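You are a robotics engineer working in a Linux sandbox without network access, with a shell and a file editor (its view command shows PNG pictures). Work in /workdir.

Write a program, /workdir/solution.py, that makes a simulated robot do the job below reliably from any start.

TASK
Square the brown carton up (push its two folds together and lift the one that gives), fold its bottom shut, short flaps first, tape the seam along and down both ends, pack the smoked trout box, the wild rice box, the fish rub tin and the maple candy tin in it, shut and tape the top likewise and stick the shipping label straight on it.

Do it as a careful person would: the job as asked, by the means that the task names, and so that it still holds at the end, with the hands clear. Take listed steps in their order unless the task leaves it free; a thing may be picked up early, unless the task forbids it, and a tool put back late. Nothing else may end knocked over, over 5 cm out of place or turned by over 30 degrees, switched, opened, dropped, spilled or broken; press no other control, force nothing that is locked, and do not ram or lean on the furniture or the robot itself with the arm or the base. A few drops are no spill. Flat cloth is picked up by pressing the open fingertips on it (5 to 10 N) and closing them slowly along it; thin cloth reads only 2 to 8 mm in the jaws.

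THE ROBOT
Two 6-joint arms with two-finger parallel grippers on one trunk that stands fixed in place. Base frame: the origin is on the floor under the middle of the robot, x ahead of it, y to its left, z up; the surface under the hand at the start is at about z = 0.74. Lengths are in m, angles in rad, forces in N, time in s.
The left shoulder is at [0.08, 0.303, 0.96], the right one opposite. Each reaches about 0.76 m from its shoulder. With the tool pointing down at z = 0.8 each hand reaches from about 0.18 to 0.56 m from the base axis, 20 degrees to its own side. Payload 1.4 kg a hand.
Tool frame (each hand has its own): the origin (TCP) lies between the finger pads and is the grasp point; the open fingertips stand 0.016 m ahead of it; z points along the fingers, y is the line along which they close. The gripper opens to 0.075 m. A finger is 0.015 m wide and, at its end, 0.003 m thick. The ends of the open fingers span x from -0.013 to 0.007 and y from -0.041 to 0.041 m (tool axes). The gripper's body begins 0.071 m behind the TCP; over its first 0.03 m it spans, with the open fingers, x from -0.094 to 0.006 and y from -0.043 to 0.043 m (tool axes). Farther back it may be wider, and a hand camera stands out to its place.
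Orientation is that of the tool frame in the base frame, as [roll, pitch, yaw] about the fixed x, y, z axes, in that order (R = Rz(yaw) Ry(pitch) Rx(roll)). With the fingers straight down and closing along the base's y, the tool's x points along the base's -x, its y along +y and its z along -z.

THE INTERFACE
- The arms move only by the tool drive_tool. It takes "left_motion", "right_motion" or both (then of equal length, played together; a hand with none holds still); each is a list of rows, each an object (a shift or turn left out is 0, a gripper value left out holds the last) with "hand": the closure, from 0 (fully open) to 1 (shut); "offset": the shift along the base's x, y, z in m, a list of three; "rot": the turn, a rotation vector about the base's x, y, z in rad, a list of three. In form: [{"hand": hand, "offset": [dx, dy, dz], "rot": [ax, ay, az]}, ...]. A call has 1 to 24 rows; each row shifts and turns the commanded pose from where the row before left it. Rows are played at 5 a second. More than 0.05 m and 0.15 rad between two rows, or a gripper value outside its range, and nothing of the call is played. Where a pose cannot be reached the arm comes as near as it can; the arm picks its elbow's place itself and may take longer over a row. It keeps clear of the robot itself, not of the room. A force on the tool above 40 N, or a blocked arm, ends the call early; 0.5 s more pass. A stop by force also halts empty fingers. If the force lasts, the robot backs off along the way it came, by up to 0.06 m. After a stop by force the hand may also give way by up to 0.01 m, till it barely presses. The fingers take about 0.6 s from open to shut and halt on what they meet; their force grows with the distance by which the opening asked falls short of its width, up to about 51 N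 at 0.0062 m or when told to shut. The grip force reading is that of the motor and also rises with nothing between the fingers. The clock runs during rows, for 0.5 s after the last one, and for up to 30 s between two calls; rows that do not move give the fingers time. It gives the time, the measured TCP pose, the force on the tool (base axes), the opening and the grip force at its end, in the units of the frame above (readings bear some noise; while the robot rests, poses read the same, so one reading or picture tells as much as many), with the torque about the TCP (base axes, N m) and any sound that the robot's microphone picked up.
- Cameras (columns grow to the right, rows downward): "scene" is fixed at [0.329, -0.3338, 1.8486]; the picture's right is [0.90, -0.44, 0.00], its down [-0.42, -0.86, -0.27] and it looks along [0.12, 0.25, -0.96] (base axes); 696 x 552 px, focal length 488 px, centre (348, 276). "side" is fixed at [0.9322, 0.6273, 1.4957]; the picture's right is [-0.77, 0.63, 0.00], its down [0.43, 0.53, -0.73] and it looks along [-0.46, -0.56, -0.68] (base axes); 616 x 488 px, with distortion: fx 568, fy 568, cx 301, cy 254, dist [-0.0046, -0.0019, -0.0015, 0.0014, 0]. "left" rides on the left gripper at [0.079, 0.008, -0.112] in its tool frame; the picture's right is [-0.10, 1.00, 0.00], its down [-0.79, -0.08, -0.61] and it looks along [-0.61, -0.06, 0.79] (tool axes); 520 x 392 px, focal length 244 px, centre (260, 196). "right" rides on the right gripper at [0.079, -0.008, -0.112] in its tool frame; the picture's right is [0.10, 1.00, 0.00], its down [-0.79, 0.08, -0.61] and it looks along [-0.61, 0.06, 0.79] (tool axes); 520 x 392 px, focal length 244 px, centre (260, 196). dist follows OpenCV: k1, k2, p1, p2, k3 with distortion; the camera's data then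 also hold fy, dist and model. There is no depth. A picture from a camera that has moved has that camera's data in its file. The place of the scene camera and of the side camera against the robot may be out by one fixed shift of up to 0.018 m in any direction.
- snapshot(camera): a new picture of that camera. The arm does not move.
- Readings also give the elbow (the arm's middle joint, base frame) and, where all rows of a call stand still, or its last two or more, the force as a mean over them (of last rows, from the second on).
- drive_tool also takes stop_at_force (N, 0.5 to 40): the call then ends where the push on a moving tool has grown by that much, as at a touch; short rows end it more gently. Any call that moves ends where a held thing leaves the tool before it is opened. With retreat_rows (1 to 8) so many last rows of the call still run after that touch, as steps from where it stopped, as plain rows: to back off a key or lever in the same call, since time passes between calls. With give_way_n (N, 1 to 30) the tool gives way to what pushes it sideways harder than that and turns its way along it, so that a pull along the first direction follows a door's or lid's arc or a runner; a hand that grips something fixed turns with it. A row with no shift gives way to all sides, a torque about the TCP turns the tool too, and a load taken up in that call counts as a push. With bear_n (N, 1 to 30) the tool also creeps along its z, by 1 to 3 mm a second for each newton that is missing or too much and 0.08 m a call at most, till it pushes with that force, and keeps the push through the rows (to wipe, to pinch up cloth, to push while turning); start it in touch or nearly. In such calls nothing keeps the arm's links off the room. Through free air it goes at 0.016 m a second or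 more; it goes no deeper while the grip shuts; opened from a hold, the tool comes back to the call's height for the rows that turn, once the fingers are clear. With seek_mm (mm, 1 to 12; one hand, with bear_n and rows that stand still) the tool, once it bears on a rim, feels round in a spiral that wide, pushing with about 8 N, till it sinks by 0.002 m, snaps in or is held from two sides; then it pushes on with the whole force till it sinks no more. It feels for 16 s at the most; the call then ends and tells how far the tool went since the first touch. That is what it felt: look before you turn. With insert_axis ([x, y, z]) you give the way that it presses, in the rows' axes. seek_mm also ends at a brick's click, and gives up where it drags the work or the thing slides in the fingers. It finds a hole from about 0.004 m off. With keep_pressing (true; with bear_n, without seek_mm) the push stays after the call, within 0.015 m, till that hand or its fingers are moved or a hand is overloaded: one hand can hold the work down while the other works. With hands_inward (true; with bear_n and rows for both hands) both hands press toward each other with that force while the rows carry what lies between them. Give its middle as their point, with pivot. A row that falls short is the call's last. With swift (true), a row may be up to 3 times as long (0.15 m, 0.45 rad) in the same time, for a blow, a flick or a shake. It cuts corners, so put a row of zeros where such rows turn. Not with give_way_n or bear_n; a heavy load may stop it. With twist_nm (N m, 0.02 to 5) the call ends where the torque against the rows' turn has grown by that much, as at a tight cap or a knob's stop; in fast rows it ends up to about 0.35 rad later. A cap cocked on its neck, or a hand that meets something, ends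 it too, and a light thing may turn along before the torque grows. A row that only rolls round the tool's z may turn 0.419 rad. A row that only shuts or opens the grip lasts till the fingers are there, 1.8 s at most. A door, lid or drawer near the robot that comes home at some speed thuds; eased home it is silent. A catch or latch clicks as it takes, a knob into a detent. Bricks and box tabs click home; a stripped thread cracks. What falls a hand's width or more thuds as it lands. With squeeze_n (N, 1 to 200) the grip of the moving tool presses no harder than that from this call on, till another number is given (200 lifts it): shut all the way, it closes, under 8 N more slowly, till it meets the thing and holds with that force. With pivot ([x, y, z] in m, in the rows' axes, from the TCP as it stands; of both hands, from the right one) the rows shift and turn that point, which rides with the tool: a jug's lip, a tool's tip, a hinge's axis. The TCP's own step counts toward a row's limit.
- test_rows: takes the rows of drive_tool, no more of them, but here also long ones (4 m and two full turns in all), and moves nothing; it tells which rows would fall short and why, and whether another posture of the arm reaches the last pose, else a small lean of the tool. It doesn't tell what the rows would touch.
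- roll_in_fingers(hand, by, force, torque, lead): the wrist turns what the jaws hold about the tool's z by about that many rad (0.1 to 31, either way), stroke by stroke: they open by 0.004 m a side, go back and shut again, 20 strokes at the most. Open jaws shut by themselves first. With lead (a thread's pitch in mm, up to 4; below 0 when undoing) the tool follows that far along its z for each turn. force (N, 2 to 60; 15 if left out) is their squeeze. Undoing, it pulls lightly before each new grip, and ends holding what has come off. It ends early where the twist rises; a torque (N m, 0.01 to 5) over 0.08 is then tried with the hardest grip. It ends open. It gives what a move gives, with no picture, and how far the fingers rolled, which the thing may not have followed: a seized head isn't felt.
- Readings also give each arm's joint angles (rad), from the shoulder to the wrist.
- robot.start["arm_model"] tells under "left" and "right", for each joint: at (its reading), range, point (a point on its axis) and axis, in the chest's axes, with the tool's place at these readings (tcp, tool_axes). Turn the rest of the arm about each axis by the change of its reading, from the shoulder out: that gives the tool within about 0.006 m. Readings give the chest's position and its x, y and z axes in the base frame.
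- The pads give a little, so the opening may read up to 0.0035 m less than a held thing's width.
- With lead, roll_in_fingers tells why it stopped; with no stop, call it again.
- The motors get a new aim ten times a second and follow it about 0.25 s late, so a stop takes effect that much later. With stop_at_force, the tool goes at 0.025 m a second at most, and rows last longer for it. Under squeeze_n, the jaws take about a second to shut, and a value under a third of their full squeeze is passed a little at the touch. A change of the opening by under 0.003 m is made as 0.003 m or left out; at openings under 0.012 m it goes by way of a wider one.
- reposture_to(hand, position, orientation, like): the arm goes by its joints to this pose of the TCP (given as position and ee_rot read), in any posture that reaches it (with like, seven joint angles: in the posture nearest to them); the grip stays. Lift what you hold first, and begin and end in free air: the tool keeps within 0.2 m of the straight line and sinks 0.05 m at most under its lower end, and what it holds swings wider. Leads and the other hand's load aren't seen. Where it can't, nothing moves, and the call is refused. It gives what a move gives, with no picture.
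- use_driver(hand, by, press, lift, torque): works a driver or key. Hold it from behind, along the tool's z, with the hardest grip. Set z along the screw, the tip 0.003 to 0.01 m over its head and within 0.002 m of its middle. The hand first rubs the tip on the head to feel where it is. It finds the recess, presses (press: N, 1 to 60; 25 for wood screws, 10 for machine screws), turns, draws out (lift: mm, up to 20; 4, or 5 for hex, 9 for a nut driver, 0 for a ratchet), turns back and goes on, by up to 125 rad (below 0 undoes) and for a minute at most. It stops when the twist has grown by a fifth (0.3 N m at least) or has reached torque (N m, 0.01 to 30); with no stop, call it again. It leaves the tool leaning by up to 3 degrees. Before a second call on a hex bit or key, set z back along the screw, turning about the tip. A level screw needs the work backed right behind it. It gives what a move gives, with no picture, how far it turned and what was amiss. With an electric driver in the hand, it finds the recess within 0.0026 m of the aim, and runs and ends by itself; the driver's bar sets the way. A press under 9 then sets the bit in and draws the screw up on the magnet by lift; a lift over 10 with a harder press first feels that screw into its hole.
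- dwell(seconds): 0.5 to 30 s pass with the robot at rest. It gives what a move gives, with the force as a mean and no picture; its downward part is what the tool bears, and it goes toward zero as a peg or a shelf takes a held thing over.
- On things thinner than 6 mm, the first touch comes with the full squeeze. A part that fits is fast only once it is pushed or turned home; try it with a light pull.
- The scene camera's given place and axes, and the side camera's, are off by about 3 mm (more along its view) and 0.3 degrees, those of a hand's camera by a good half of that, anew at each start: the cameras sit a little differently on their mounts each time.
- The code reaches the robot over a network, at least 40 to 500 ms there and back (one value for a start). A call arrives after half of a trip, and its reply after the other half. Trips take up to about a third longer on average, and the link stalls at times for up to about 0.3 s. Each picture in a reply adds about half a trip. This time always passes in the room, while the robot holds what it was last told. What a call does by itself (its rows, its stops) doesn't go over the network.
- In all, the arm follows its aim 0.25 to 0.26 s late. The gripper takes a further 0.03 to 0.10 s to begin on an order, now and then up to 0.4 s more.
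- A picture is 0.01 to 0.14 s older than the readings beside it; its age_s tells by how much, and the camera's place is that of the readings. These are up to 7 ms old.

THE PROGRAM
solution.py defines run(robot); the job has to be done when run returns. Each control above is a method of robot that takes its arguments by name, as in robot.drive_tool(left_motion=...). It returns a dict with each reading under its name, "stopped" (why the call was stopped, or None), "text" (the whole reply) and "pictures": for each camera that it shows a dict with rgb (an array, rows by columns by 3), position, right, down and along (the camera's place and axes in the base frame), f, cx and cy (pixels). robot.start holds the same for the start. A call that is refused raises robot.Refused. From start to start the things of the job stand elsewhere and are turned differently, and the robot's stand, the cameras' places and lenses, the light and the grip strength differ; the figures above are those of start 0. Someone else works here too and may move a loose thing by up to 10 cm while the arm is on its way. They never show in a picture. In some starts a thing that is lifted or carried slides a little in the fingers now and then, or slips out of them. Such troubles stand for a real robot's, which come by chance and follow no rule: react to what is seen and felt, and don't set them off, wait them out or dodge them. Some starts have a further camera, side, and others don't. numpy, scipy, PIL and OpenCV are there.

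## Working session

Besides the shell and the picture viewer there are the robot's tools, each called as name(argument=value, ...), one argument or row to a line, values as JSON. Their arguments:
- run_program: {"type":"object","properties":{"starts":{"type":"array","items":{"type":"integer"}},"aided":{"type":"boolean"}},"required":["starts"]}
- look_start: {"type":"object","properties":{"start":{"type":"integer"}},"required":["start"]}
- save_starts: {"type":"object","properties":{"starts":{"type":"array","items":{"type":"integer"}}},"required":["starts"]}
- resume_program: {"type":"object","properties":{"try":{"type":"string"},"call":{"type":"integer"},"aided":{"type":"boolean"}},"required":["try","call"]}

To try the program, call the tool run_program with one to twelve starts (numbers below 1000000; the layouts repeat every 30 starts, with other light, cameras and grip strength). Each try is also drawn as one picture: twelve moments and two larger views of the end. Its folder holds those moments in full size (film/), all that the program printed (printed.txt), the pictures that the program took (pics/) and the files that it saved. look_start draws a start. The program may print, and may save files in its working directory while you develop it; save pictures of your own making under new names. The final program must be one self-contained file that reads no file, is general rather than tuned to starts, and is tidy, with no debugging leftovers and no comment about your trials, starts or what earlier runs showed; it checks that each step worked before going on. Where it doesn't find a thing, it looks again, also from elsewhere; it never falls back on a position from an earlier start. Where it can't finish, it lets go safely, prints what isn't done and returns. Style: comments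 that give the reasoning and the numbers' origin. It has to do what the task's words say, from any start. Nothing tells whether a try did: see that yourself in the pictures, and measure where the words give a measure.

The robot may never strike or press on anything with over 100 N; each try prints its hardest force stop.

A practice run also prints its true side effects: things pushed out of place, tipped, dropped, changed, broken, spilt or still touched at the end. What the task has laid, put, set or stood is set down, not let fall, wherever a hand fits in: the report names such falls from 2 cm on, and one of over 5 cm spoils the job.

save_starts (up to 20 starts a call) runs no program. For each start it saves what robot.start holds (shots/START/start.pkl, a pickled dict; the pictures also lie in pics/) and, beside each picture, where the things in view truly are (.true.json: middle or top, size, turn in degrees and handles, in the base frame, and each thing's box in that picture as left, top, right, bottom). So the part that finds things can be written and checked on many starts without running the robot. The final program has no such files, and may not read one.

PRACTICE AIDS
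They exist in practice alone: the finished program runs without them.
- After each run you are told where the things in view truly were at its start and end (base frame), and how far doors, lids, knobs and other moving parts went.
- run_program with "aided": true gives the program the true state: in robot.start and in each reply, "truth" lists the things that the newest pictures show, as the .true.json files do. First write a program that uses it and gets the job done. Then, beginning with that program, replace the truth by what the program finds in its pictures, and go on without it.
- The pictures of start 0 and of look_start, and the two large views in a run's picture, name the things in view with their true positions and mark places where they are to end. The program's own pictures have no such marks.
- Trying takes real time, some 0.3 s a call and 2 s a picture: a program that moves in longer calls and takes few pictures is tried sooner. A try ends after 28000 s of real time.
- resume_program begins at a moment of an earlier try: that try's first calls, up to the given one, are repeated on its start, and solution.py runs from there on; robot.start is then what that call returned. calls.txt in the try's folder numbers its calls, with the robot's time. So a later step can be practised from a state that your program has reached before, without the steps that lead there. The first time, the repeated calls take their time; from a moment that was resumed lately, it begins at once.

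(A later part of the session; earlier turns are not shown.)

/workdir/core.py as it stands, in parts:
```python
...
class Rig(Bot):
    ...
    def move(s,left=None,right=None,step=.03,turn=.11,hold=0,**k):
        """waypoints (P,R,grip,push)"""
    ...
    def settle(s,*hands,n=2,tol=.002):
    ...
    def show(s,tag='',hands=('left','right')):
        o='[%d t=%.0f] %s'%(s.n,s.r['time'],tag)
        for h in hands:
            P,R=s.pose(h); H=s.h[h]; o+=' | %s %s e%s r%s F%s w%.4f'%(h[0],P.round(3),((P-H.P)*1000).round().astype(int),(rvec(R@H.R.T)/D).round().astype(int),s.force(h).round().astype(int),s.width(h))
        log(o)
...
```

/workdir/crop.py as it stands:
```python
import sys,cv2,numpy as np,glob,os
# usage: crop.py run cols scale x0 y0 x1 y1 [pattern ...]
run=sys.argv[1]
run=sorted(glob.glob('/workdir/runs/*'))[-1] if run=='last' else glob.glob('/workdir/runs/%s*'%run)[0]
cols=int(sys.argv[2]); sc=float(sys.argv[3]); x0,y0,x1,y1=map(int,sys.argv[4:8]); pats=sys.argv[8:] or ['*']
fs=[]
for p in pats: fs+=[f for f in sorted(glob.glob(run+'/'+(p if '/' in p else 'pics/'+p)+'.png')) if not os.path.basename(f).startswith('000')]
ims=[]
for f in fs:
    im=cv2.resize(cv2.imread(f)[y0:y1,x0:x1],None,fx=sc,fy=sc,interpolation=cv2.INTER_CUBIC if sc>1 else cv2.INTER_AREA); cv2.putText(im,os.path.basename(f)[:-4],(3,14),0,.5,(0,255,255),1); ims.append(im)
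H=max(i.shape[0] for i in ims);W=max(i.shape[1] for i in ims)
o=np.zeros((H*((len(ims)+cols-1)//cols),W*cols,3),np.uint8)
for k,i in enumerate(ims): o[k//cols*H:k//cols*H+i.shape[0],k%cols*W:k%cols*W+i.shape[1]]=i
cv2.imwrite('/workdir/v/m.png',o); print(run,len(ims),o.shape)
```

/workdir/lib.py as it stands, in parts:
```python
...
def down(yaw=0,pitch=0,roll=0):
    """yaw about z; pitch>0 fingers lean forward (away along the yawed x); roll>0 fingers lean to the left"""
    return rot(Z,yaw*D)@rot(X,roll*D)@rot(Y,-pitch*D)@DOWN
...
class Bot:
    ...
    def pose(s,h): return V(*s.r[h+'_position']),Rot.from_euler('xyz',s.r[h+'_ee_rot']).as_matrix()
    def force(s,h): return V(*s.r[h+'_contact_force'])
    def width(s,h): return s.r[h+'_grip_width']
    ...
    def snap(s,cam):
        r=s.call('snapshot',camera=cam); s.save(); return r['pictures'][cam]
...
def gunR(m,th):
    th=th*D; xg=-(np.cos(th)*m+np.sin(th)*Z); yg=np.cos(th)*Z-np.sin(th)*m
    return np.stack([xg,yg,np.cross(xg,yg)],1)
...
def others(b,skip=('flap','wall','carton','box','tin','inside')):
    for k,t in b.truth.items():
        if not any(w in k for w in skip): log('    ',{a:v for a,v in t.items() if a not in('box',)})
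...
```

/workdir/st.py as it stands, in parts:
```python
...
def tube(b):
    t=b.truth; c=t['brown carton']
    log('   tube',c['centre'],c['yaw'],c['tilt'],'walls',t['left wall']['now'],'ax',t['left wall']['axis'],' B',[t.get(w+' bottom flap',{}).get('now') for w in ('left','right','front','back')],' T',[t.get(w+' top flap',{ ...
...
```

```bash
cd /workdir && ./l; python3 crop.py last 2 1.5 100 20 550 420 '*side' '*scene'
```

```text
/workdir/runs/048_start0
[90 t=162] shut | l [ 0.367 -0.006  0.984] e[ 0 -4  0] r[ 0  0 -1] F[0 2 0] w0.0026 | r [ 0.472 -0.113  0.934] e[-15  -6  -3] r[-2  4  0] F[ 1 -1 13] w0.0000 ## [0.378, -0.061, 0.871] -76.0 90 walls 88.0   B [94.0, 95.1, -2.2, 90.5]
[91 t=163] 15 | l [ 0.383 -0.001  0.984] e[ 4 -1 -1] r[ 1 -2  0] F[-4  1 -1] w0.0026 | r [ 0.473 -0.113  0.934] e[-13  -6  -3] r[-2  3  0] F[ 0 -1 12] w0.0000 ## [0.38, -0.061, 0.871] -76.0 90 walls 88.1   B [94.0, 95.1, 10.4, 90.5]
[92 t=165] 30 | l [0.399 0.002 0.982] e[ 4 -2  4] r[ 1 -4 -1] F[-7  2  0] w0.0029 | r [ 0.48  -0.111  0.934] e[-6 -4 -3] r[-2  2  0] F[ 1  0 11] w0.0000 ## [0.382, -0.06, 0.871] -77.0 90 walls 88.6   B [94.0, 96.7, 21.6, 90.6]
[93 t=166] 45 | l [0.408 0.003 0.975] e[ 1 -4  7] r[ 0 -4 -1] F[-8  1  4] w0.0029 | r [ 0.488 -0.11   0.934] e[ 1 -3 -4] r[-1  0 -1] F[3 1 9] w0.0000 ## [0.375, -0.061, 0.871] -78.0 90 walls 89.3   B [94.0, 96.1, 37.0, 90.6]
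  !! ik left -0.1401654154165839
[94 t=168] 58 | l [0.418 0.005 0.954] e[ 1 -5 -2] r[ 1 -1  0] F[-12   2   3] w0.0026 | r [ 0.493 -0.108  0.933] e[ 7 -2 -4] r[-1 -2  0] F[0 1 7] w0.0000 ## [0.377, -0.062, 0.871] -79.0 90 walls 90.3   B [94.0, 93.9, 51.2, 90.5]
  !! ik left -0.08966443246980971
[95 t=169] 58 | l [0.427 0.004 0.95 ] e[ 8 -6 -7] r[-1 -2  0] F[ 4 -2  8] w0.0104 | r [ 0.493 -0.108  0.933] e[ 7 -2 -4] r[-1 -2  0] F[0 1 7] w0.0000 ## [0.377, -0.062, 0.871] -79.0 90 walls 90.3   B [94.0, 93.8, 62.0, 90.5]
[96 t=171] 62 | l [0.435 0.008 0.946] e[ 8 -4 -7] r[ 0 -1  1] F[ 6 -3  6] w0.0232 | r [ 0.493 -0.108  0.933] e[ 7 -2 -4] r[-1 -2  0] F[-1  0  8] w0.0000 ## [0.377, -0.062, 0.871] -79.0 90 walls 90.3   B [94.1, 93.8, 67.8, 90.5]
[97 t=173] 72 | l [0.435 0.011 0.934] e[ -4  -5 -12] r[0 2 0] F[ 2 -3  7] w0.0397 | r [ 0.494 -0.108  0.933] e[ 8 -1 -4] r[-1 -2  0] F[0 1 7] w0.0000 ## [0.38, -0.061, 0.871] -79.0 90 walls 90.2   B [95.6, 94.8, 79.1, 90.6]
[98 t=174] 85 | l [0.429 0.009 0.935] e[-13  -7  -3] r[-1  4 -1] F[ 4 -2 11] w0.0435 | r [ 0.494 -0.108  0.933] e[ 8 -2 -5] r[-1 -2  0] F[0 0 9] w0.0000 ## [0.379, -0.061, 0.871] -79.0 90 walls 90.2   B [95.6, 94.8, 78.9, 90.6]
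[99 t=176] 90 | l [0.432 0.014 0.929] e[-9 -1 -7] r[0 3 0] F[ 2 -1 16] w0.0426 | r [ 0.492 -0.108  0.933] e[ 6 -2 -5] r[-1 -1  0] F[ 0  0 10] w0.0000 ## [0.377, -0.061, 0.871] -79.0 90 walls 90.2   B [96.6, 95.7, 90.6, 90.7]
[100 t=182] away | l [0.433 0.014 0.929] e[-8 -2 -7] r[0 2 0] F[ 1  0 16] w0.0426 | r [ 0.401 -0.282  0.982] e[ 1 -2  2] r[-1  2  0] F[6 0 2] w0.0751 ## [0.377, -0.061, 0.871] -79.0 90 walls 90.2   B [96.5, 95.8, 90.6, 90.7]
/workdir/runs/048_start0 2 (600, 1350, 3)
```

View /workdir/v/m.png

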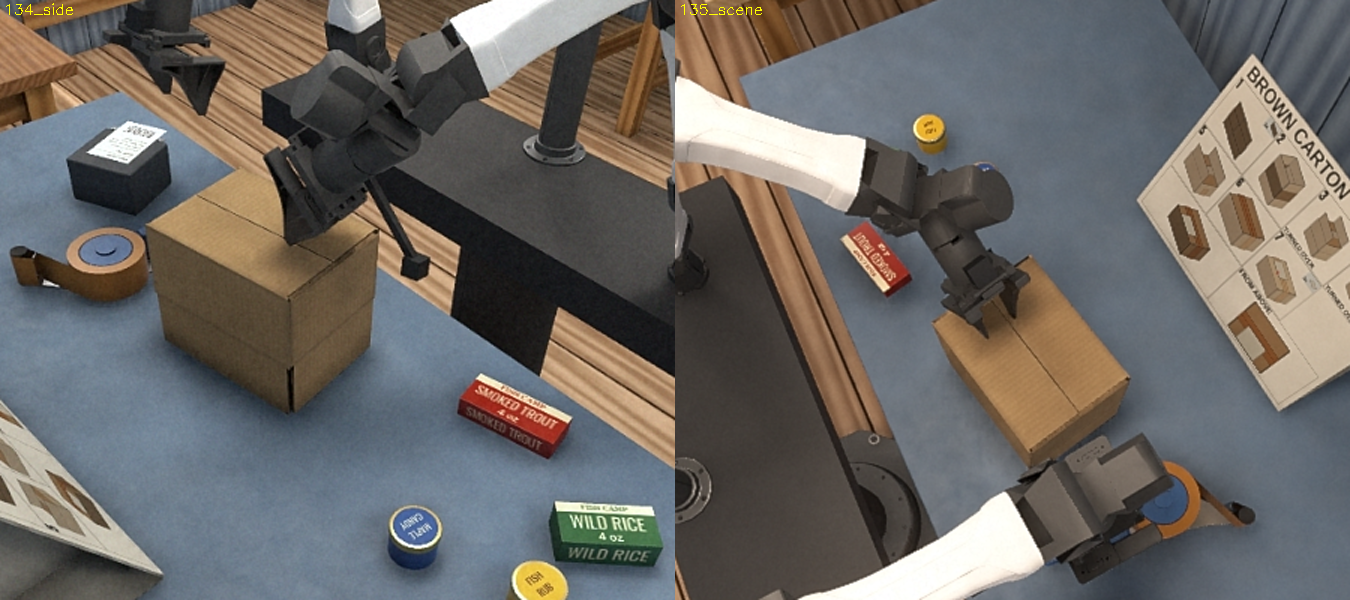

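```bash
cd /workdir
ls runs/011_start0/pics runs/048_start0/state* | tail -30; python3 - <<'E'
import cv2,numpy as np,glob
a=cv2.imread('/workdir/start0/pics/000_scene.png'); b=cv2.imread(sorted(glob.glob('/workdir/runs/048_start0/pics/*side.png'))[-1])
f=sorted(glob.glob('/workdir/runs/011_start0/pics/*right.png')); s=sorted(glob.glob('/workdir/runs/011_start0/pics/*scene.png'))
ims=[cv2.resize(cv2.imread(s[1])[310:420,330:500],(850,550),interpolation=cv2.INTER_CUBIC),cv2.resize(b[150:240,90:229],(850,550),interpolation=cv2.INTER_CUBIC)]
r=[cv2.resize(cv2.imread(x),(850,640),interpolation=cv2.INTER_CUBIC) for x in f[-2:]]
cv2.imwrite('/workdir/v/m.png',np.vstack([np.hstack(ims),np.hstack(r)]))
E
```

```text
runs/048_start0/state_097.pkl
runs/048_start0/state_098.pkl
runs/048_start0/state_099.pkl
runs/048_start0/state_100.pkl
runs/048_start0/state_101.pkl
runs/048_start0/state_102.pkl

runs/011_start0/pics:
000_left.json
000_left.png
000_right.json
000_right.png
000_scene.json
000_scene.png
000_side.json
000_side.png
006_scene.json
006_scene.png
015_scene.json
015_scene.png
023_right.json
023_right.png
025_scene.json
025_scene.png
028_scene.json
028_scene.png
029_side.json
029_side.png
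030_right.json
030_right.png
```

View /workdir/v/m.png

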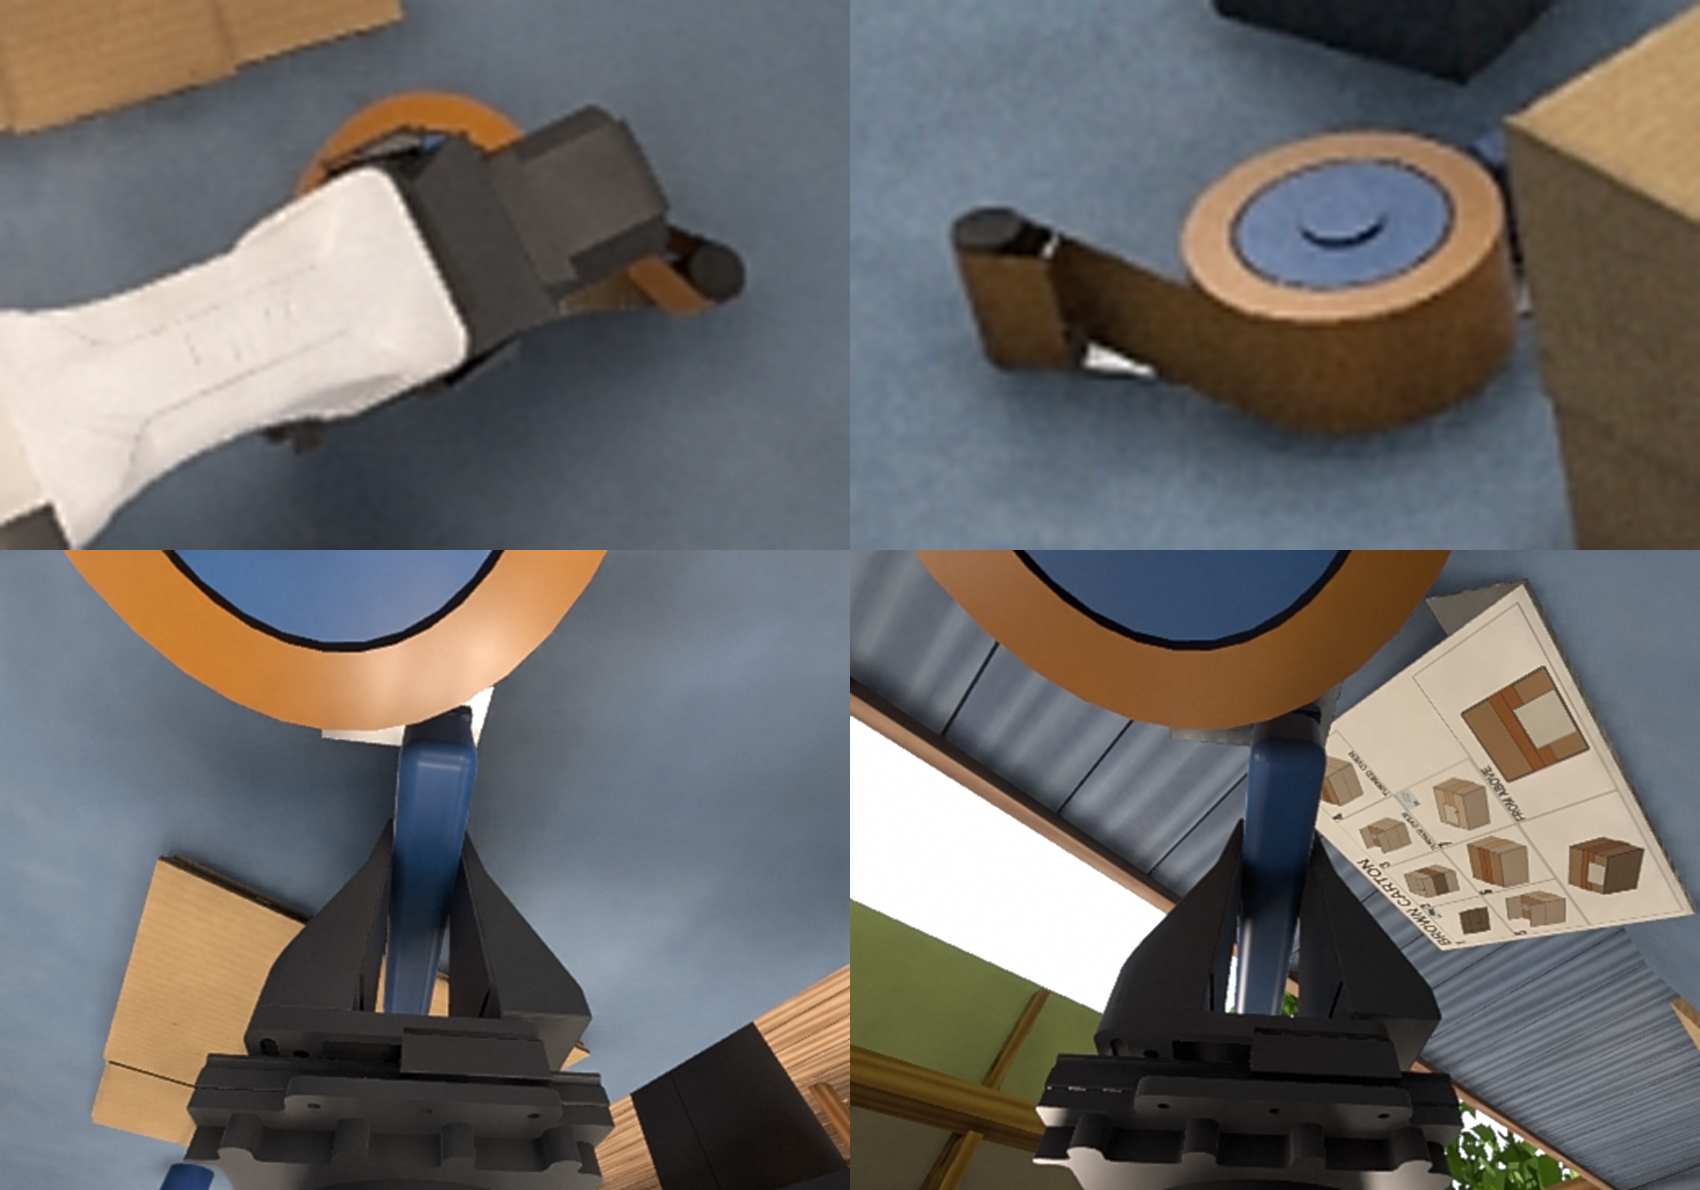

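```bash
cd /workdir && cat > gn.py <<'E'
from fl import *
GS=.03
def gunpose(b):
    g=b.truth['blue tape gun']; return V(*g['handles'][0]),g['yaw']
def grab(b,H,yaw,flip,up=.09):
    P=H+hv(yaw)*GS; R=down(yaw+180*flip)
    mid=[(P+Z*up,down(20),.2,O)] if flip else []
    b.move(right=mid+[(P+Z*up,R,.2,O)],step=.045,turn=.14); b.settle('right')
    b.move(right=[(P,R,.2)]); b.move(right=[(None,None,1)])
    b.h['right'].carry=(4.2,V(.07 if flip else -.07,0,0))
def drop(b,H,yaw,flip,up=.09,lift=.03):
    P=H+hv(yaw)*GS; R=down(yaw+180*flip)
    b.move(right=[(P+Z*lift,R)],step=.02,turn=.1); b.settle('right'); b.move(right=[(P,R)],step=.012)
    b.h['right'].carry=(0,O); b.move(right=[(P,R)]); b.move(right=[(None,None,.2)]); b.move(right=[(P+Z*up,R)])
def gtool(p,m,al,F=O):
    G=gunR(m,al); return p+G@(V(GS,0,0)-ROLLER),G@down(180),None,F
def roller(b):
    P,R=b.pose('right'); G=R@down(180).T; return P+G@(ROLLER-V(GS,0,0)),G
def gshow(b,c,h,tag=''):
    p,G=roller(b); d=rot(Z,-h*D)@(p-c); m=hv(h+90)
    log('[%d t=%.0f] %s roller(mm, across/along/up)'%(b.n,b.r['time'],tag),(d*1000).round().astype(int),'al %.0f'%(np.arctan2(-G[2,0],-G[:,0]@m)/D),'F',b.force('right').round().astype(int),'w %.4f'%b.width('right'),'L',b.pose('left')[0].round(3))
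E
cat > solution.py <<'E'
import sys; sys.path.insert(0,'/workdir')
from gn import *
def run(robot):
  try:
    b=Rig(robot,'/workdir/runs/048_start0/state_102.pkl')
    H,yaw=gunpose(b); log(H,yaw)
    grab(b,H,yaw,0); b.show('grab',['right'])
    b.move(right=[(b.h['right'].P+Z*.03,None)],step=.015); b.show('up',['right'])
    drop(b,V(.485,-.27,.769),-73,0); b.snap('scene'); others(b); tube(b)
    H,yaw=gunpose(b); grab(b,H,yaw,1)
    c,h=V(.457,-.045,.924),11; m=hv(h+90)
    b.move(right=[(b.h['right'].P+Z*.12,None)],step=.02); b.show('up',['right'])
    b.h['right'].at=V(.196,.04,0)
    b.move(right=[gtool(c-m*.30-Z*.05,m,70),gtool(c-m*.16-Z*.055,m,125)],step=.03,turn=.1); b.settle('right'); gshow(b,c,h,'pre'); b.snap('side'); b.snap('scene'); others(b); tube(b)
  except Exception:
    import traceback; log(traceback.format_exc()[-300:])
E
```

```text
(no output)
```

resume_program(
  try="048_start0",
  call=102,
  aided=true,
)

```text
start 0: the program ran to its end; ended at 225 s after 26 calls; force stops 0; side effects: post carton back bottom is still touched; post carton front bottom is still touched; post gun is still touched; picture: runs/049_start0/film.png
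truly, at the start (base frame, m): brown carton middle [0.484, 0.089, 0.742], turned -100.0 degrees; smoked trout box middle [0.32, 0.256, 0.754], turned 103.0 degrees; brown carton inside top [0.441, 0.097, 0.823], turned -100.0 degrees; wild rice box middle [0.38, 0.427, 0.758], turned 137.0 degrees; fish rub tin middle [0.491, 0.428, 0.759], turned 173.0 degrees; maple candy tin middle [0.535, 0.306, 0.759], turned -6.0 degrees; shipping label middle [0.385, -0.496, 0.815], turned -65.0 degrees; brown carton back bottom flap middle [0.366, -0.052, 0.751], turned to 0.0 degrees (shut 90.0, open 0.0); brown carton back wall middle [0.456, -0.068, 0.751], turned to 178.0 degrees (shut 90.0, open 0.0); brown carton front bottom flap middle [0.395, 0.105, 0.742], turned to 0.0 degrees (shut 90.0, open 0.0); brown carton left bottom flap middle [0.404, 0.134, 0.748], turned to 0.0 degrees (shut 90.0, open 0.0); brown carton left wall middle [0.49, 0.119, 0.748], turned to 2.0 degrees (shut 90.0, open 0.0); brown carton back top flap middle [0.546, -0.084, 0.751], turned to 0.0 degrees (shut 90.0, open 0.0); brown carton front top flap middle [0.574, 0.073, 0.742], turned to 0.0 degrees (shut 90.0, open 0.0); brown carton left top flap middle [0.576, 0.104, 0.748], turned to 0.0 degrees (shut 90.0, open 0.0); blue tape gun middle [0.51, -0.295, 0.769], turned -8.0 degrees
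truly, at the end (base frame, m): brown carton middle [0.377, -0.061, 0.871], turned -79.0 degrees; smoked trout box middle [0.32, 0.256, 0.754], turned 103.0 degrees; brown carton inside top [0.457, -0.046, 0.916], turned -79.0 degrees; wild rice box middle [0.38, 0.427, 0.758], turned 137.0 degrees; fish rub tin middle [0.491, 0.428, 0.759], turned 173.0 degrees; maple candy tin middle [0.535, 0.306, 0.759], turned -6.0 degrees; shipping label middle [0.385, -0.496, 0.815], turned -65.0 degrees; brown carton left bottom flap middle [0.443, 0.025, 0.914], turned to 95.3 degrees (shut 90.0, open 0.0); brown carton front bottom flap middle [0.417, -0.053, 0.922], turned to 90.6 degrees (shut 90.0, open 0.0); brown carton back bottom flap middle [0.497, -0.037, 0.922], turned to 90.5 degrees (shut 90.0, open 0.0); brown carton left wall middle [0.436, 0.065, 0.871], turned to 90.2 degrees (shut 90.0, open 0.0); blue tape gun middle [0.512, -0.324, 0.949], turned 98.0 degrees; brown carton back wall middle [0.537, -0.029, 0.871], turned to 89.8 degrees (shut 90.0, open 0.0); brown carton right bottom flap middle [0.47, -0.115, 0.914], turned to 95.8 degrees (shut 90.0, open 0.0); brown carton left top flap middle [0.436, 0.065, 0.784], turned to -0.0 degrees (shut 90.0, open 0.0); brown carton front top flap middle [0.377, -0.061, 0.78], turned to 0.9 degrees (shut 90.0, open 0.0)
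truly, parts that move: brown carton back bottom flap turns from 90 (shut) to 0 (open) degrees: 0 at the start, 0 to 90.7 on the way, 90.5 at the end; brown carton back wall turns from 90 (shut) to 0 (open) degrees: 178 at the start, 89.7 to 178 on the way, 89.8 at the end; brown carton front bottom flap turns from 90 (shut) to 0 (open) degrees: 0 at the start, -2.2 to 90.6 on the way, 90.6 at the end; brown carton left bottom flap turns from 90 (shut) to 0 (open) degrees: 0 at the start, 0 to 96.6 on the way, 95.3 at the end; brown carton left wall turns from 90 (shut) to 0 (open) degrees: 2 at the start, 2 to 90.3 on the way, 90.2 at the end; brown carton back top flap turns from 90 (shut) to 0 (open) degrees: 0 at the start, 0 to 4.6 on the way, 1.9 at the end; brown carton front top flap turns from 90 (shut) to 0 (open) degrees: 0 at the start, 0 to 0.9 on the way, 0.9 at the end; brown carton left top flap turns from 90 (shut) to 0 (open) degrees: 0 at the start, 0 to 0 on the way, -0 at the end
```

```bash
cd /workdir && ./l; python3 crop.py last 3 1 0 0 696 552 '*side' '*scene'
```

```text
/workdir/runs/049_start0
[ 0.415 -0.299  0.769] -8.0
[107 t=189] grab | r [ 0.446 -0.304  0.774] e[1 0 5] r[0 0 0] F[-2  0  2] w0.0220
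[108 t=190] up | r [ 0.439 -0.303  0.798] e[-6  1 -1] r[0 2 0] F[ 0  0 -6] w0.0217
     {'name': 'shipping label', 'centre': [0.385, -0.496, 0.815], 'size': [0.076, 0.114, 0.0], 'yaw': -65.0, 'tilt': 0, 'foot_top_z': [0.814, 0.816]}
     {'name': 'blue tape gun', 'centre': [0.532, -0.358, 0.769], 'size': [0.307, 0.125, 0.058], 'yaw': -71.0, 'tilt': 0, 'foot_top_z': [0.74, 0.798], 'handles': [[0.485, -0.275, 0.769]]}
     {'name': 'label feeder', 'centre': [0.409, -0.485, 0.777], 'size': [0.12, 0.118, 0.075], 'yaw': -65.0, 'tilt': 0, 'foot_top_z': [0.74, 0.815]} ## [0.377, -0.061, 0.871] -79.0 90 walls 90.2   B [95.3, 95.8, 90.6, 90.6]
[123 t=215] up | r [ 0.491 -0.305  0.888] e[-4 -2 -2] r[-1  1  0] F[-3  0 -5] w0.0217
[126 t=224] pre roller(mm, across/along/up) [   0 -161  -55] al 125 F [ 0  2 -2] w 0.0217 L [0.433 0.013 0.929]
     {'name': 'shipping label', 'centre': [0.385, -0.496, 0.815], 'size': [0.076, 0.114, 0.0], 'yaw': -65.0, 'tilt': 0, 'foot_top_z': [0.814, 0.816]}
     {'name': 'blue tape gun', 'centre': [0.512, -0.324, 0.949], 'size': [0.307, 0.125, 0.058], 'yaw': 98.0, 'tilt': 92, 'foot_top_z': [0.785, 1.113], 'handles': [[0.516, -0.359, 1.038]]}
     {'name': 'label feeder', 'centre': [0.409, -0.485, 0.777], 'size': [0.12, 0.118, 0.075], 'yaw': -65.0, 'tilt': 0, 'foot_top_z': [0.74, 0.815]} ## [0.377, -0.061, 0.871] -79.0 90 walls 90.2   B [95.3, 95.8, 90.6, 90.5]
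/workdir/runs/049_start0 4 (1104, 2088, 3)
```

View /workdir/v/m.png

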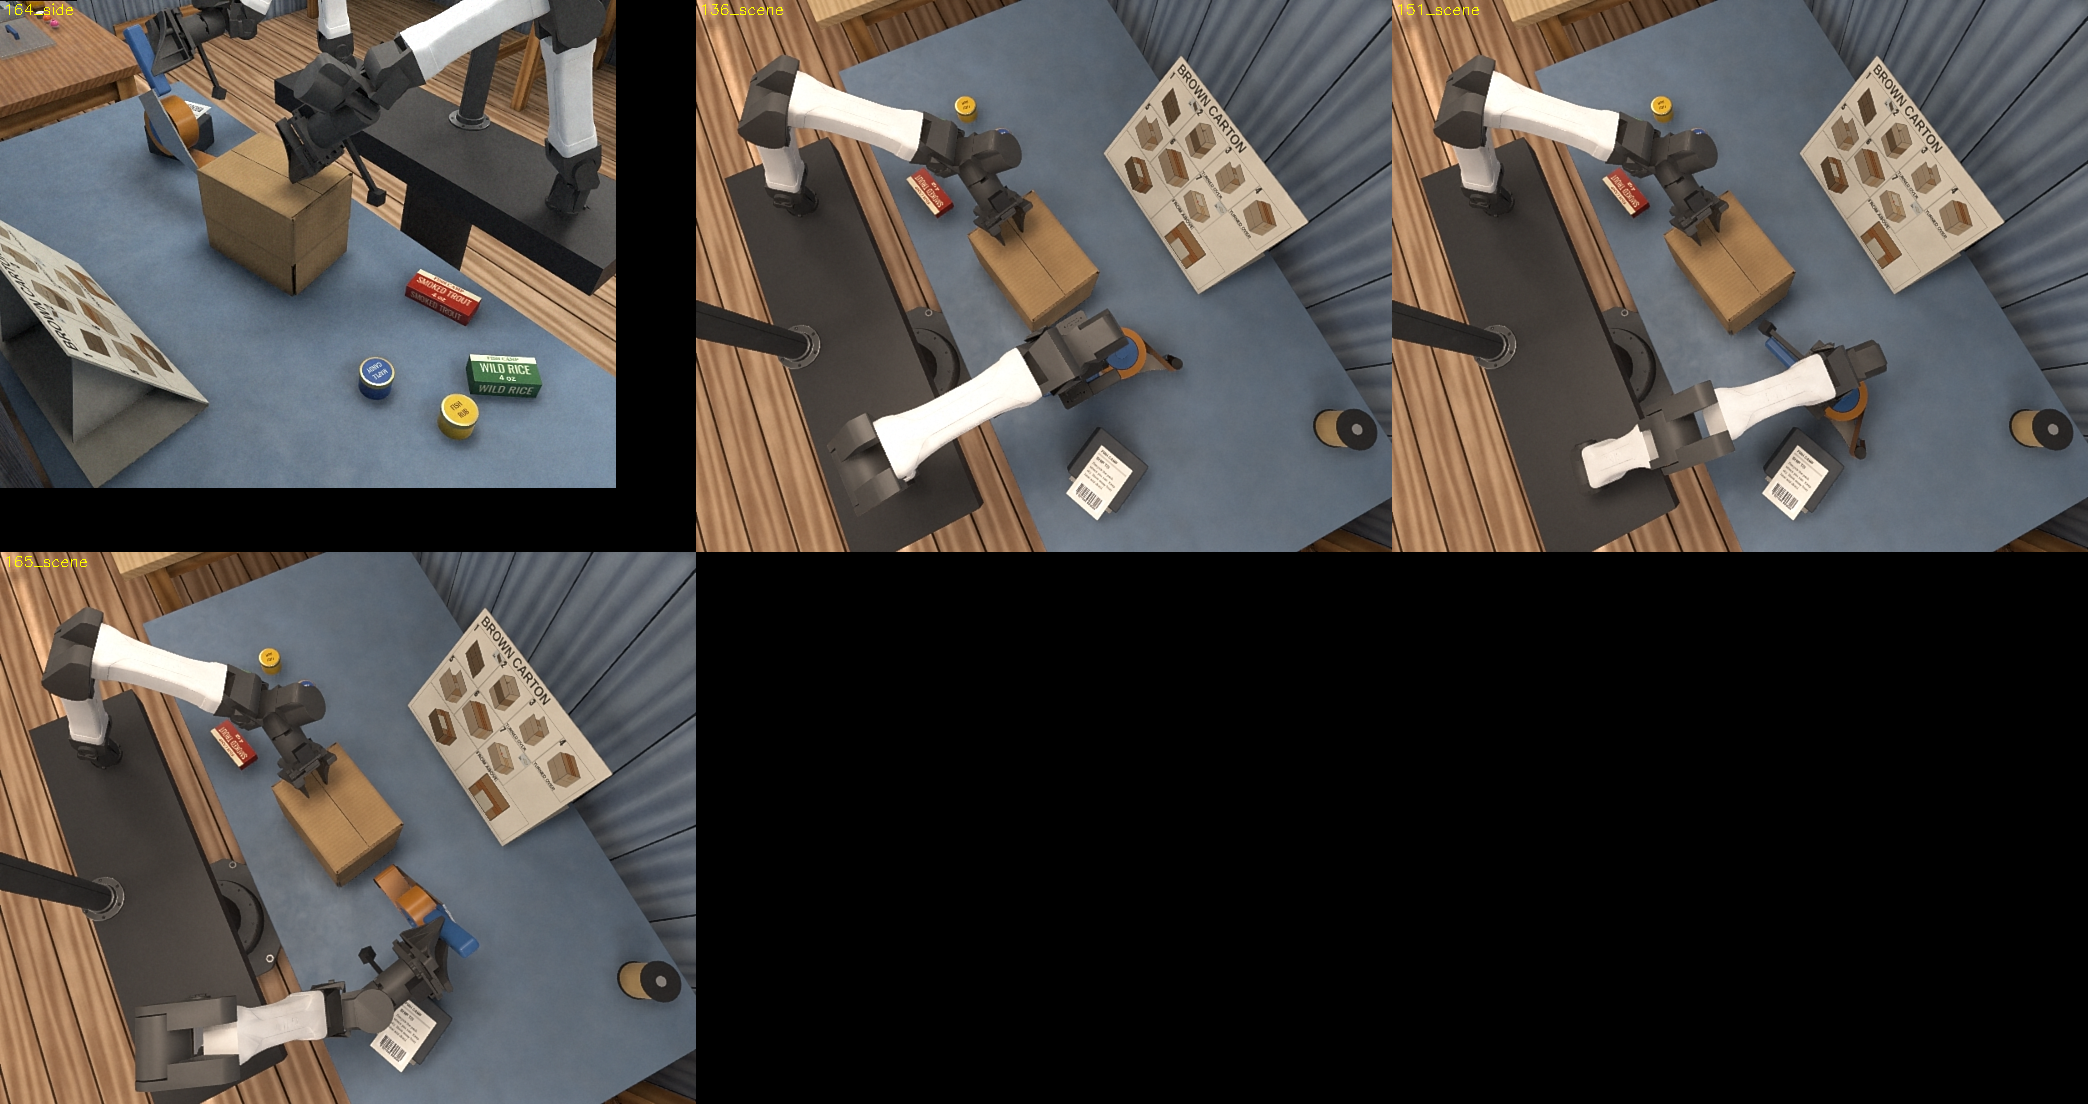

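```bash
cd /workdir && cat > solution.py <<'E'
import sys; sys.path.insert(0,'/workdir')
from gn import *
def run(robot):
  try:
    b=Rig(robot,'/workdir/runs/049_start0/state_128.pkl')
    c,h=V(.457,-.045,.924),11; m=hv(h+90)
    def go(s,z,al,Fm,Fz):
        b.move(right=[gtool(c+m*s+Z*z,m,al,m*Fm+Z*Fz)],step=.012,turn=.06); gshow(b,c,h,(s,z)); tube(b)
    go(-.124,-.055,128,0,0); go(-.124,-.055,128,4,0)
    go(-.124,-.04,128,4,1); go(-.124,-.02,128,4,2); go(-.124,0,125,4,2); b.snap('scene')
    go(-.12,.009,110,4,-1); go(-.112,.012,90,3,-5); go(-.09,.012,75,3,-6); b.snap('scene'); go(-.06,.012,70,3,-6); go(-.04,.012,70,3,-6); b.snap('scene'); b.snap('side')
  except Exception:
    import traceback; log(traceback.format_exc()[-300:])
E
```

```text
(no output)
```

resume_program(
  try="049_start0",
  call=128,
  aided=true,
)

```text
start 0: the program ran to its end; ended at 243 s after 14 calls; force stops 0; side effects: post carton back bottom is still touched; post carton front bottom is still touched; post gun is still touched; picture: runs/050_start0/film.png
truly, at the start (base frame, m): brown carton middle [0.484, 0.089, 0.742], turned -100.0 degrees; smoked trout box middle [0.32, 0.256, 0.754], turned 103.0 degrees; brown carton inside top [0.441, 0.097, 0.823], turned -100.0 degrees; wild rice box middle [0.38, 0.427, 0.758], turned 137.0 degrees; fish rub tin middle [0.491, 0.428, 0.759], turned 173.0 degrees; maple candy tin middle [0.535, 0.306, 0.759], turned -6.0 degrees; shipping label middle [0.385, -0.496, 0.815], turned -65.0 degrees; brown carton back bottom flap middle [0.366, -0.052, 0.751], turned to 0.0 degrees (shut 90.0, open 0.0); brown carton back wall middle [0.456, -0.068, 0.751], turned to 178.0 degrees (shut 90.0, open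 0.0); brown carton front bottom flap middle [0.395, 0.105, 0.742], turned to 0.0 degrees (shut 90.0, open 0.0); brown carton left bottom flap middle [0.404, 0.134, 0.748], turned to 0.0 degrees (shut 90.0, open 0.0); brown carton left wall middle [0.49, 0.119, 0.748], turned to 2.0 degrees (shut 90.0, open 0.0); brown carton back top flap middle [0.546, -0.084, 0.751], turned to 0.0 degrees (shut 90.0, open 0.0); brown carton front top flap middle [0.574, 0.073, 0.742], turned to 0.0 degrees (shut 90.0, open 0.0); brown carton left top flap middle [0.576, 0.104, 0.748], turned to 0.0 degrees (shut 90.0, open 0.0); blue tape gun middle [0.51, -0.295, 0.769], turned -8.0 degrees
truly, at the end (base frame, m): brown carton middle [0.377, -0.061, 0.871], turned -79.0 degrees; smoked trout box middle [0.32, 0.256, 0.754], turned 103.0 degrees; brown carton inside top [0.457, -0.046, 0.916], turned -79.0 degrees; wild rice box middle [0.38, 0.427, 0.758], turned 137.0 degrees; fish rub tin middle [0.491, 0.428, 0.759], turned 173.0 degrees; maple candy tin middle [0.535, 0.306, 0.759], turned -6.0 degrees; shipping label middle [0.385, -0.496, 0.815], turned -65.0 degrees; brown carton left bottom flap middle [0.443, 0.025, 0.914], turned to 95.3 degrees (shut 90.0, open 0.0); brown carton front bottom flap middle [0.417, -0.053, 0.922], turned to 90.6 degrees (shut 90.0, open 0.0); brown carton back bottom flap middle [0.497, -0.037, 0.922], turned to 90.5 degrees (shut 90.0, open 0.0); brown carton left wall middle [0.436, 0.065, 0.871], turned to 90.1 degrees (shut 90.0, open 0.0); blue tape gun middle [0.465, -0.073, 1.086], turned -63.0 degrees; brown carton back wall middle [0.537, -0.029, 0.871], turned to 89.9 degrees (shut 90.0, open 0.0); brown carton right bottom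 flap middle [0.47, -0.115, 0.914], turned to 95.8 degrees (shut 90.0, open 0.0); brown carton left top flap middle [0.436, 0.065, 0.784], turned to -0.0 degrees (shut 90.0, open 0.0); brown carton front top flap middle [0.377, -0.061, 0.78], turned to 0.9 degrees (shut 90.0, open 0.0)
truly, parts that move: brown carton back bottom flap turns from 90 (shut) to 0 (open) degrees: 0 at the start, 0 to 90.7 on the way, 90.5 at the end; brown carton back wall turns from 90 (shut) to 0 (open) degrees: 178 at the start, 89.8 to 178 on the way, 89.9 at the end; brown carton front bottom flap turns from 90 (shut) to 0 (open) degrees: 0 at the start, 0 to 90.6 on the way, 90.6 at the end; brown carton left bottom flap turns from 90 (shut) to 0 (open) degrees: 0 at the start, 0 to 96.5 on the way, 95.3 at the end; brown carton left wall turns from 90 (shut) to 0 (open) degrees: 2 at the start, 2 to 90.2 on the way, 90.1 at the end; brown carton back top flap turns from 90 (shut) to 0 (open) degrees: 0 at the start, 0 to 0 on the way, 0 at the end; brown carton front top flap turns from 90 (shut) to 0 (open) degrees: 0 at the start, 0 to 0.9 on the way, 0.9 at the end; brown carton left top flap turns from 90 (shut) to 0 (open) degrees: 0 at the start, 0 to 0 on the way, -0 at the end
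```

```bash
cd /workdir && ./l; python3 crop.py last 4 1.5 170 80 490 440 '*scene' '*side'
```

```text
/workdir/runs/050_start0
[129 t=227] (-0.124, -0.055) roller(mm, across/along/up) [   1 -124  -55] al 128 F [ 3 -1 -6] w 0.0217 L [0.433 0.013 0.929] ## [0.377, -0.061, 0.871] -79.0 90 walls 90.2   B [95.3, 95.8, 90.6, 90.5]
[130 t=228] (-0.124, -0.055) roller(mm, across/along/up) [  -3 -117  -54] al 129 F [ 2 -6 -3] w 0.0217 L [0.433 0.013 0.929] ## [0.377, -0.061, 0.871] -79.0 90 walls 90.2   B [95.3, 95.8, 90.6, 90.5]
[131 t=229] (-0.124, -0.04) roller(mm, across/along/up) [  -1 -117  -36] al 129 F [ 0 -2 -7] w 0.0217 L [0.433 0.013 0.929] ## [0.377, -0.061, 0.871] -79.0 90 walls 90.2   B [95.3, 95.8, 90.6, 90.5]
[132 t=230] (-0.124, -0.02) roller(mm, across/along/up) [   2 -117   -6] al 129 F [ 1 -3 -6] w 0.0217 L [0.433 0.013 0.929] ## [0.377, -0.061, 0.871] -79.0 90 walls 90.2   B [95.3, 95.8, 90.6, 90.5]
[133 t=232] (-0.124, 0) roller(mm, across/along/up) [   1 -108   20] al 128 F [ 0 -2 -6] w 0.0217 L [0.433 0.013 0.929] ## [0.377, -0.061, 0.871] -79.0 90 walls 90.1   B [95.3, 95.8, 90.6, 90.5]
[135 t=234] (-0.12, 0.009) roller(mm, across/along/up) [-10 -82  23] al 116 F [ 0  1 -6] w 0.0217 L [0.433 0.013 0.929] ## [0.377, -0.061, 0.871] -79.0 90 walls 90.1   B [95.3, 95.8, 90.6, 90.5]
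  >> ['heard: rip']
[136 t=237] (-0.112, 0.012) roller(mm, across/along/up) [ -3 -76  15] al 95 F [ 0  0 -1] w 0.0217 L [0.433 0.013 0.929] ## [0.377, -0.061, 0.871] -79.0 90 walls 90.1   B [95.3, 95.8, 90.6, 90.5]
[137 t=239] (-0.09, 0.012) roller(mm, across/along/up) [  3 -59  11] al 80 F [ 0 -2  0] w 0.0217 L [0.433 0.013 0.929] ## [0.377, -0.061, 0.871] -79.0 90 walls 90.1   B [95.3, 95.8, 90.6, 90.5]
  >> ['heard: rip']
[139 t=241] (-0.06, 0.012) roller(mm, across/along/up) [  5 -29  10] al 75 F [-2 -2  0] w 0.0217 L [0.433 0.013 0.929] ## [0.377, -0.061, 0.871] -79.0 90 walls 90.1   B [95.3, 95.8, 90.6, 90.5]
  >> ['heard: rip']
[140 t=242] (-0.04, 0.012) roller(mm, across/along/up) [ 5 -8 10] al 75 F [ 0 -3  1] w 0.0217 L [0.433 0.013 0.929] ## [0.377, -0.061, 0.871] -79.0 90 walls 90.1   B [95.3, 95.8, 90.6, 90.5]
/workdir/runs/050_start0 5 (1080, 1920, 3)
```

View /workdir/v/m.png

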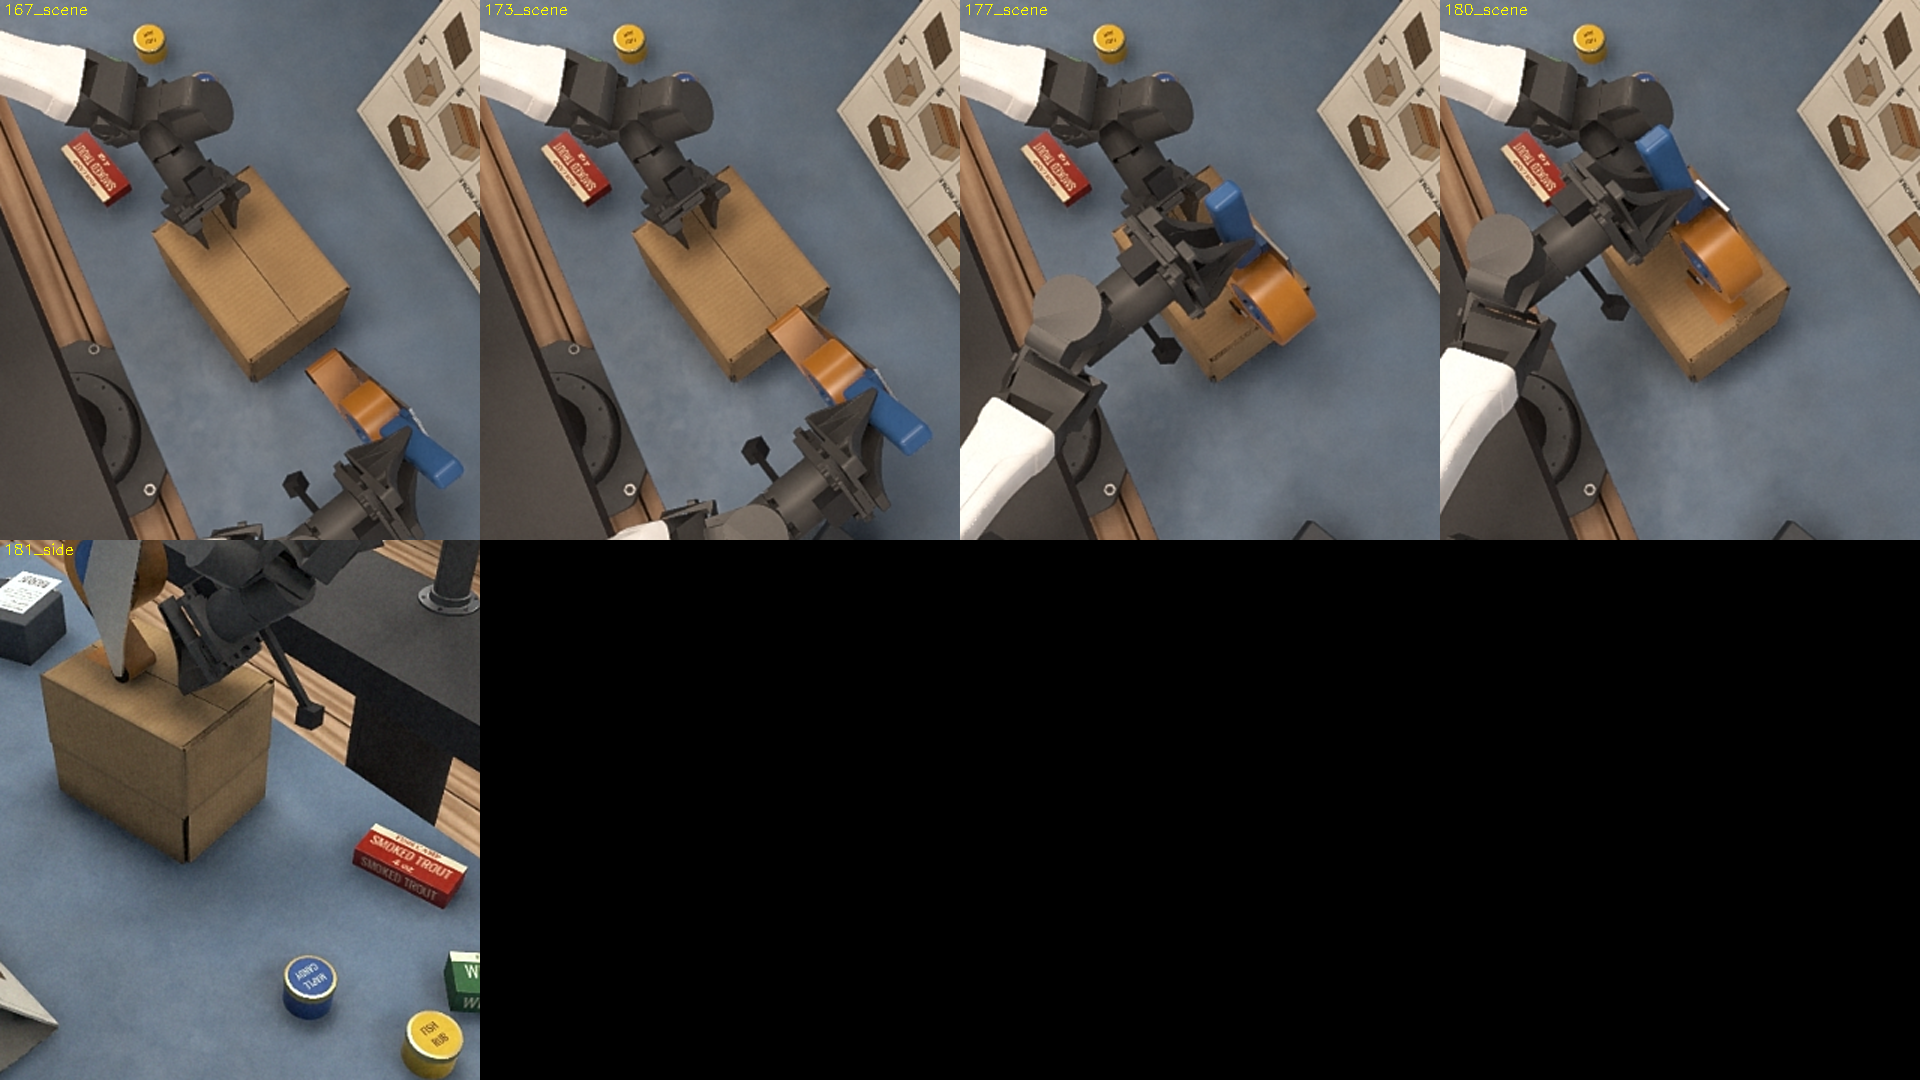

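```bash
cd /workdir
cat > solution.py <<'E'
import sys; sys.path.insert(0,'/workdir')
from gn import *
def run(robot):
  try:
    b=Rig(robot,'/workdir/runs/050_start0/state_142.pkl')
    c,h=V(.457,-.045,.924),11; m=hv(h+90)
    def go(s,z,al,Fm,Fz):
        b.move(right=[gtool(c+m*s+Z*z,m,al,m*Fm+Z*Fz)],step=.012,turn=.06); gshow(b,c,h,(s,z)); tube(b)
    go(-.01,.012,80,0,-6)
    P=b.h['left'].P
    b.move(left=[(None,None,None,O),(P+m*.03+Z*.015,None),(P+m*.14+Z*.03,None),(V(.36,.42,.98),down(10,15))]); b.snap('side'); tube(b)
    go(.03,.012,65,.5,-6); go(.07,.012,50,.5,-5); go(.10,.012,40,.5,-4); b.snap('side')
    go(.115,.009,30,0,-3); go(.124,-.003,15,-2,-2); go(.124,-.025,5,-2.5,-1); b.snap('side'); go(.124,-.05,0,-2.5,-1); b.snap('side')
  except Exception:
    import traceback; log(traceback.format_exc()[-300:])
E
```

```text
(no output)
```

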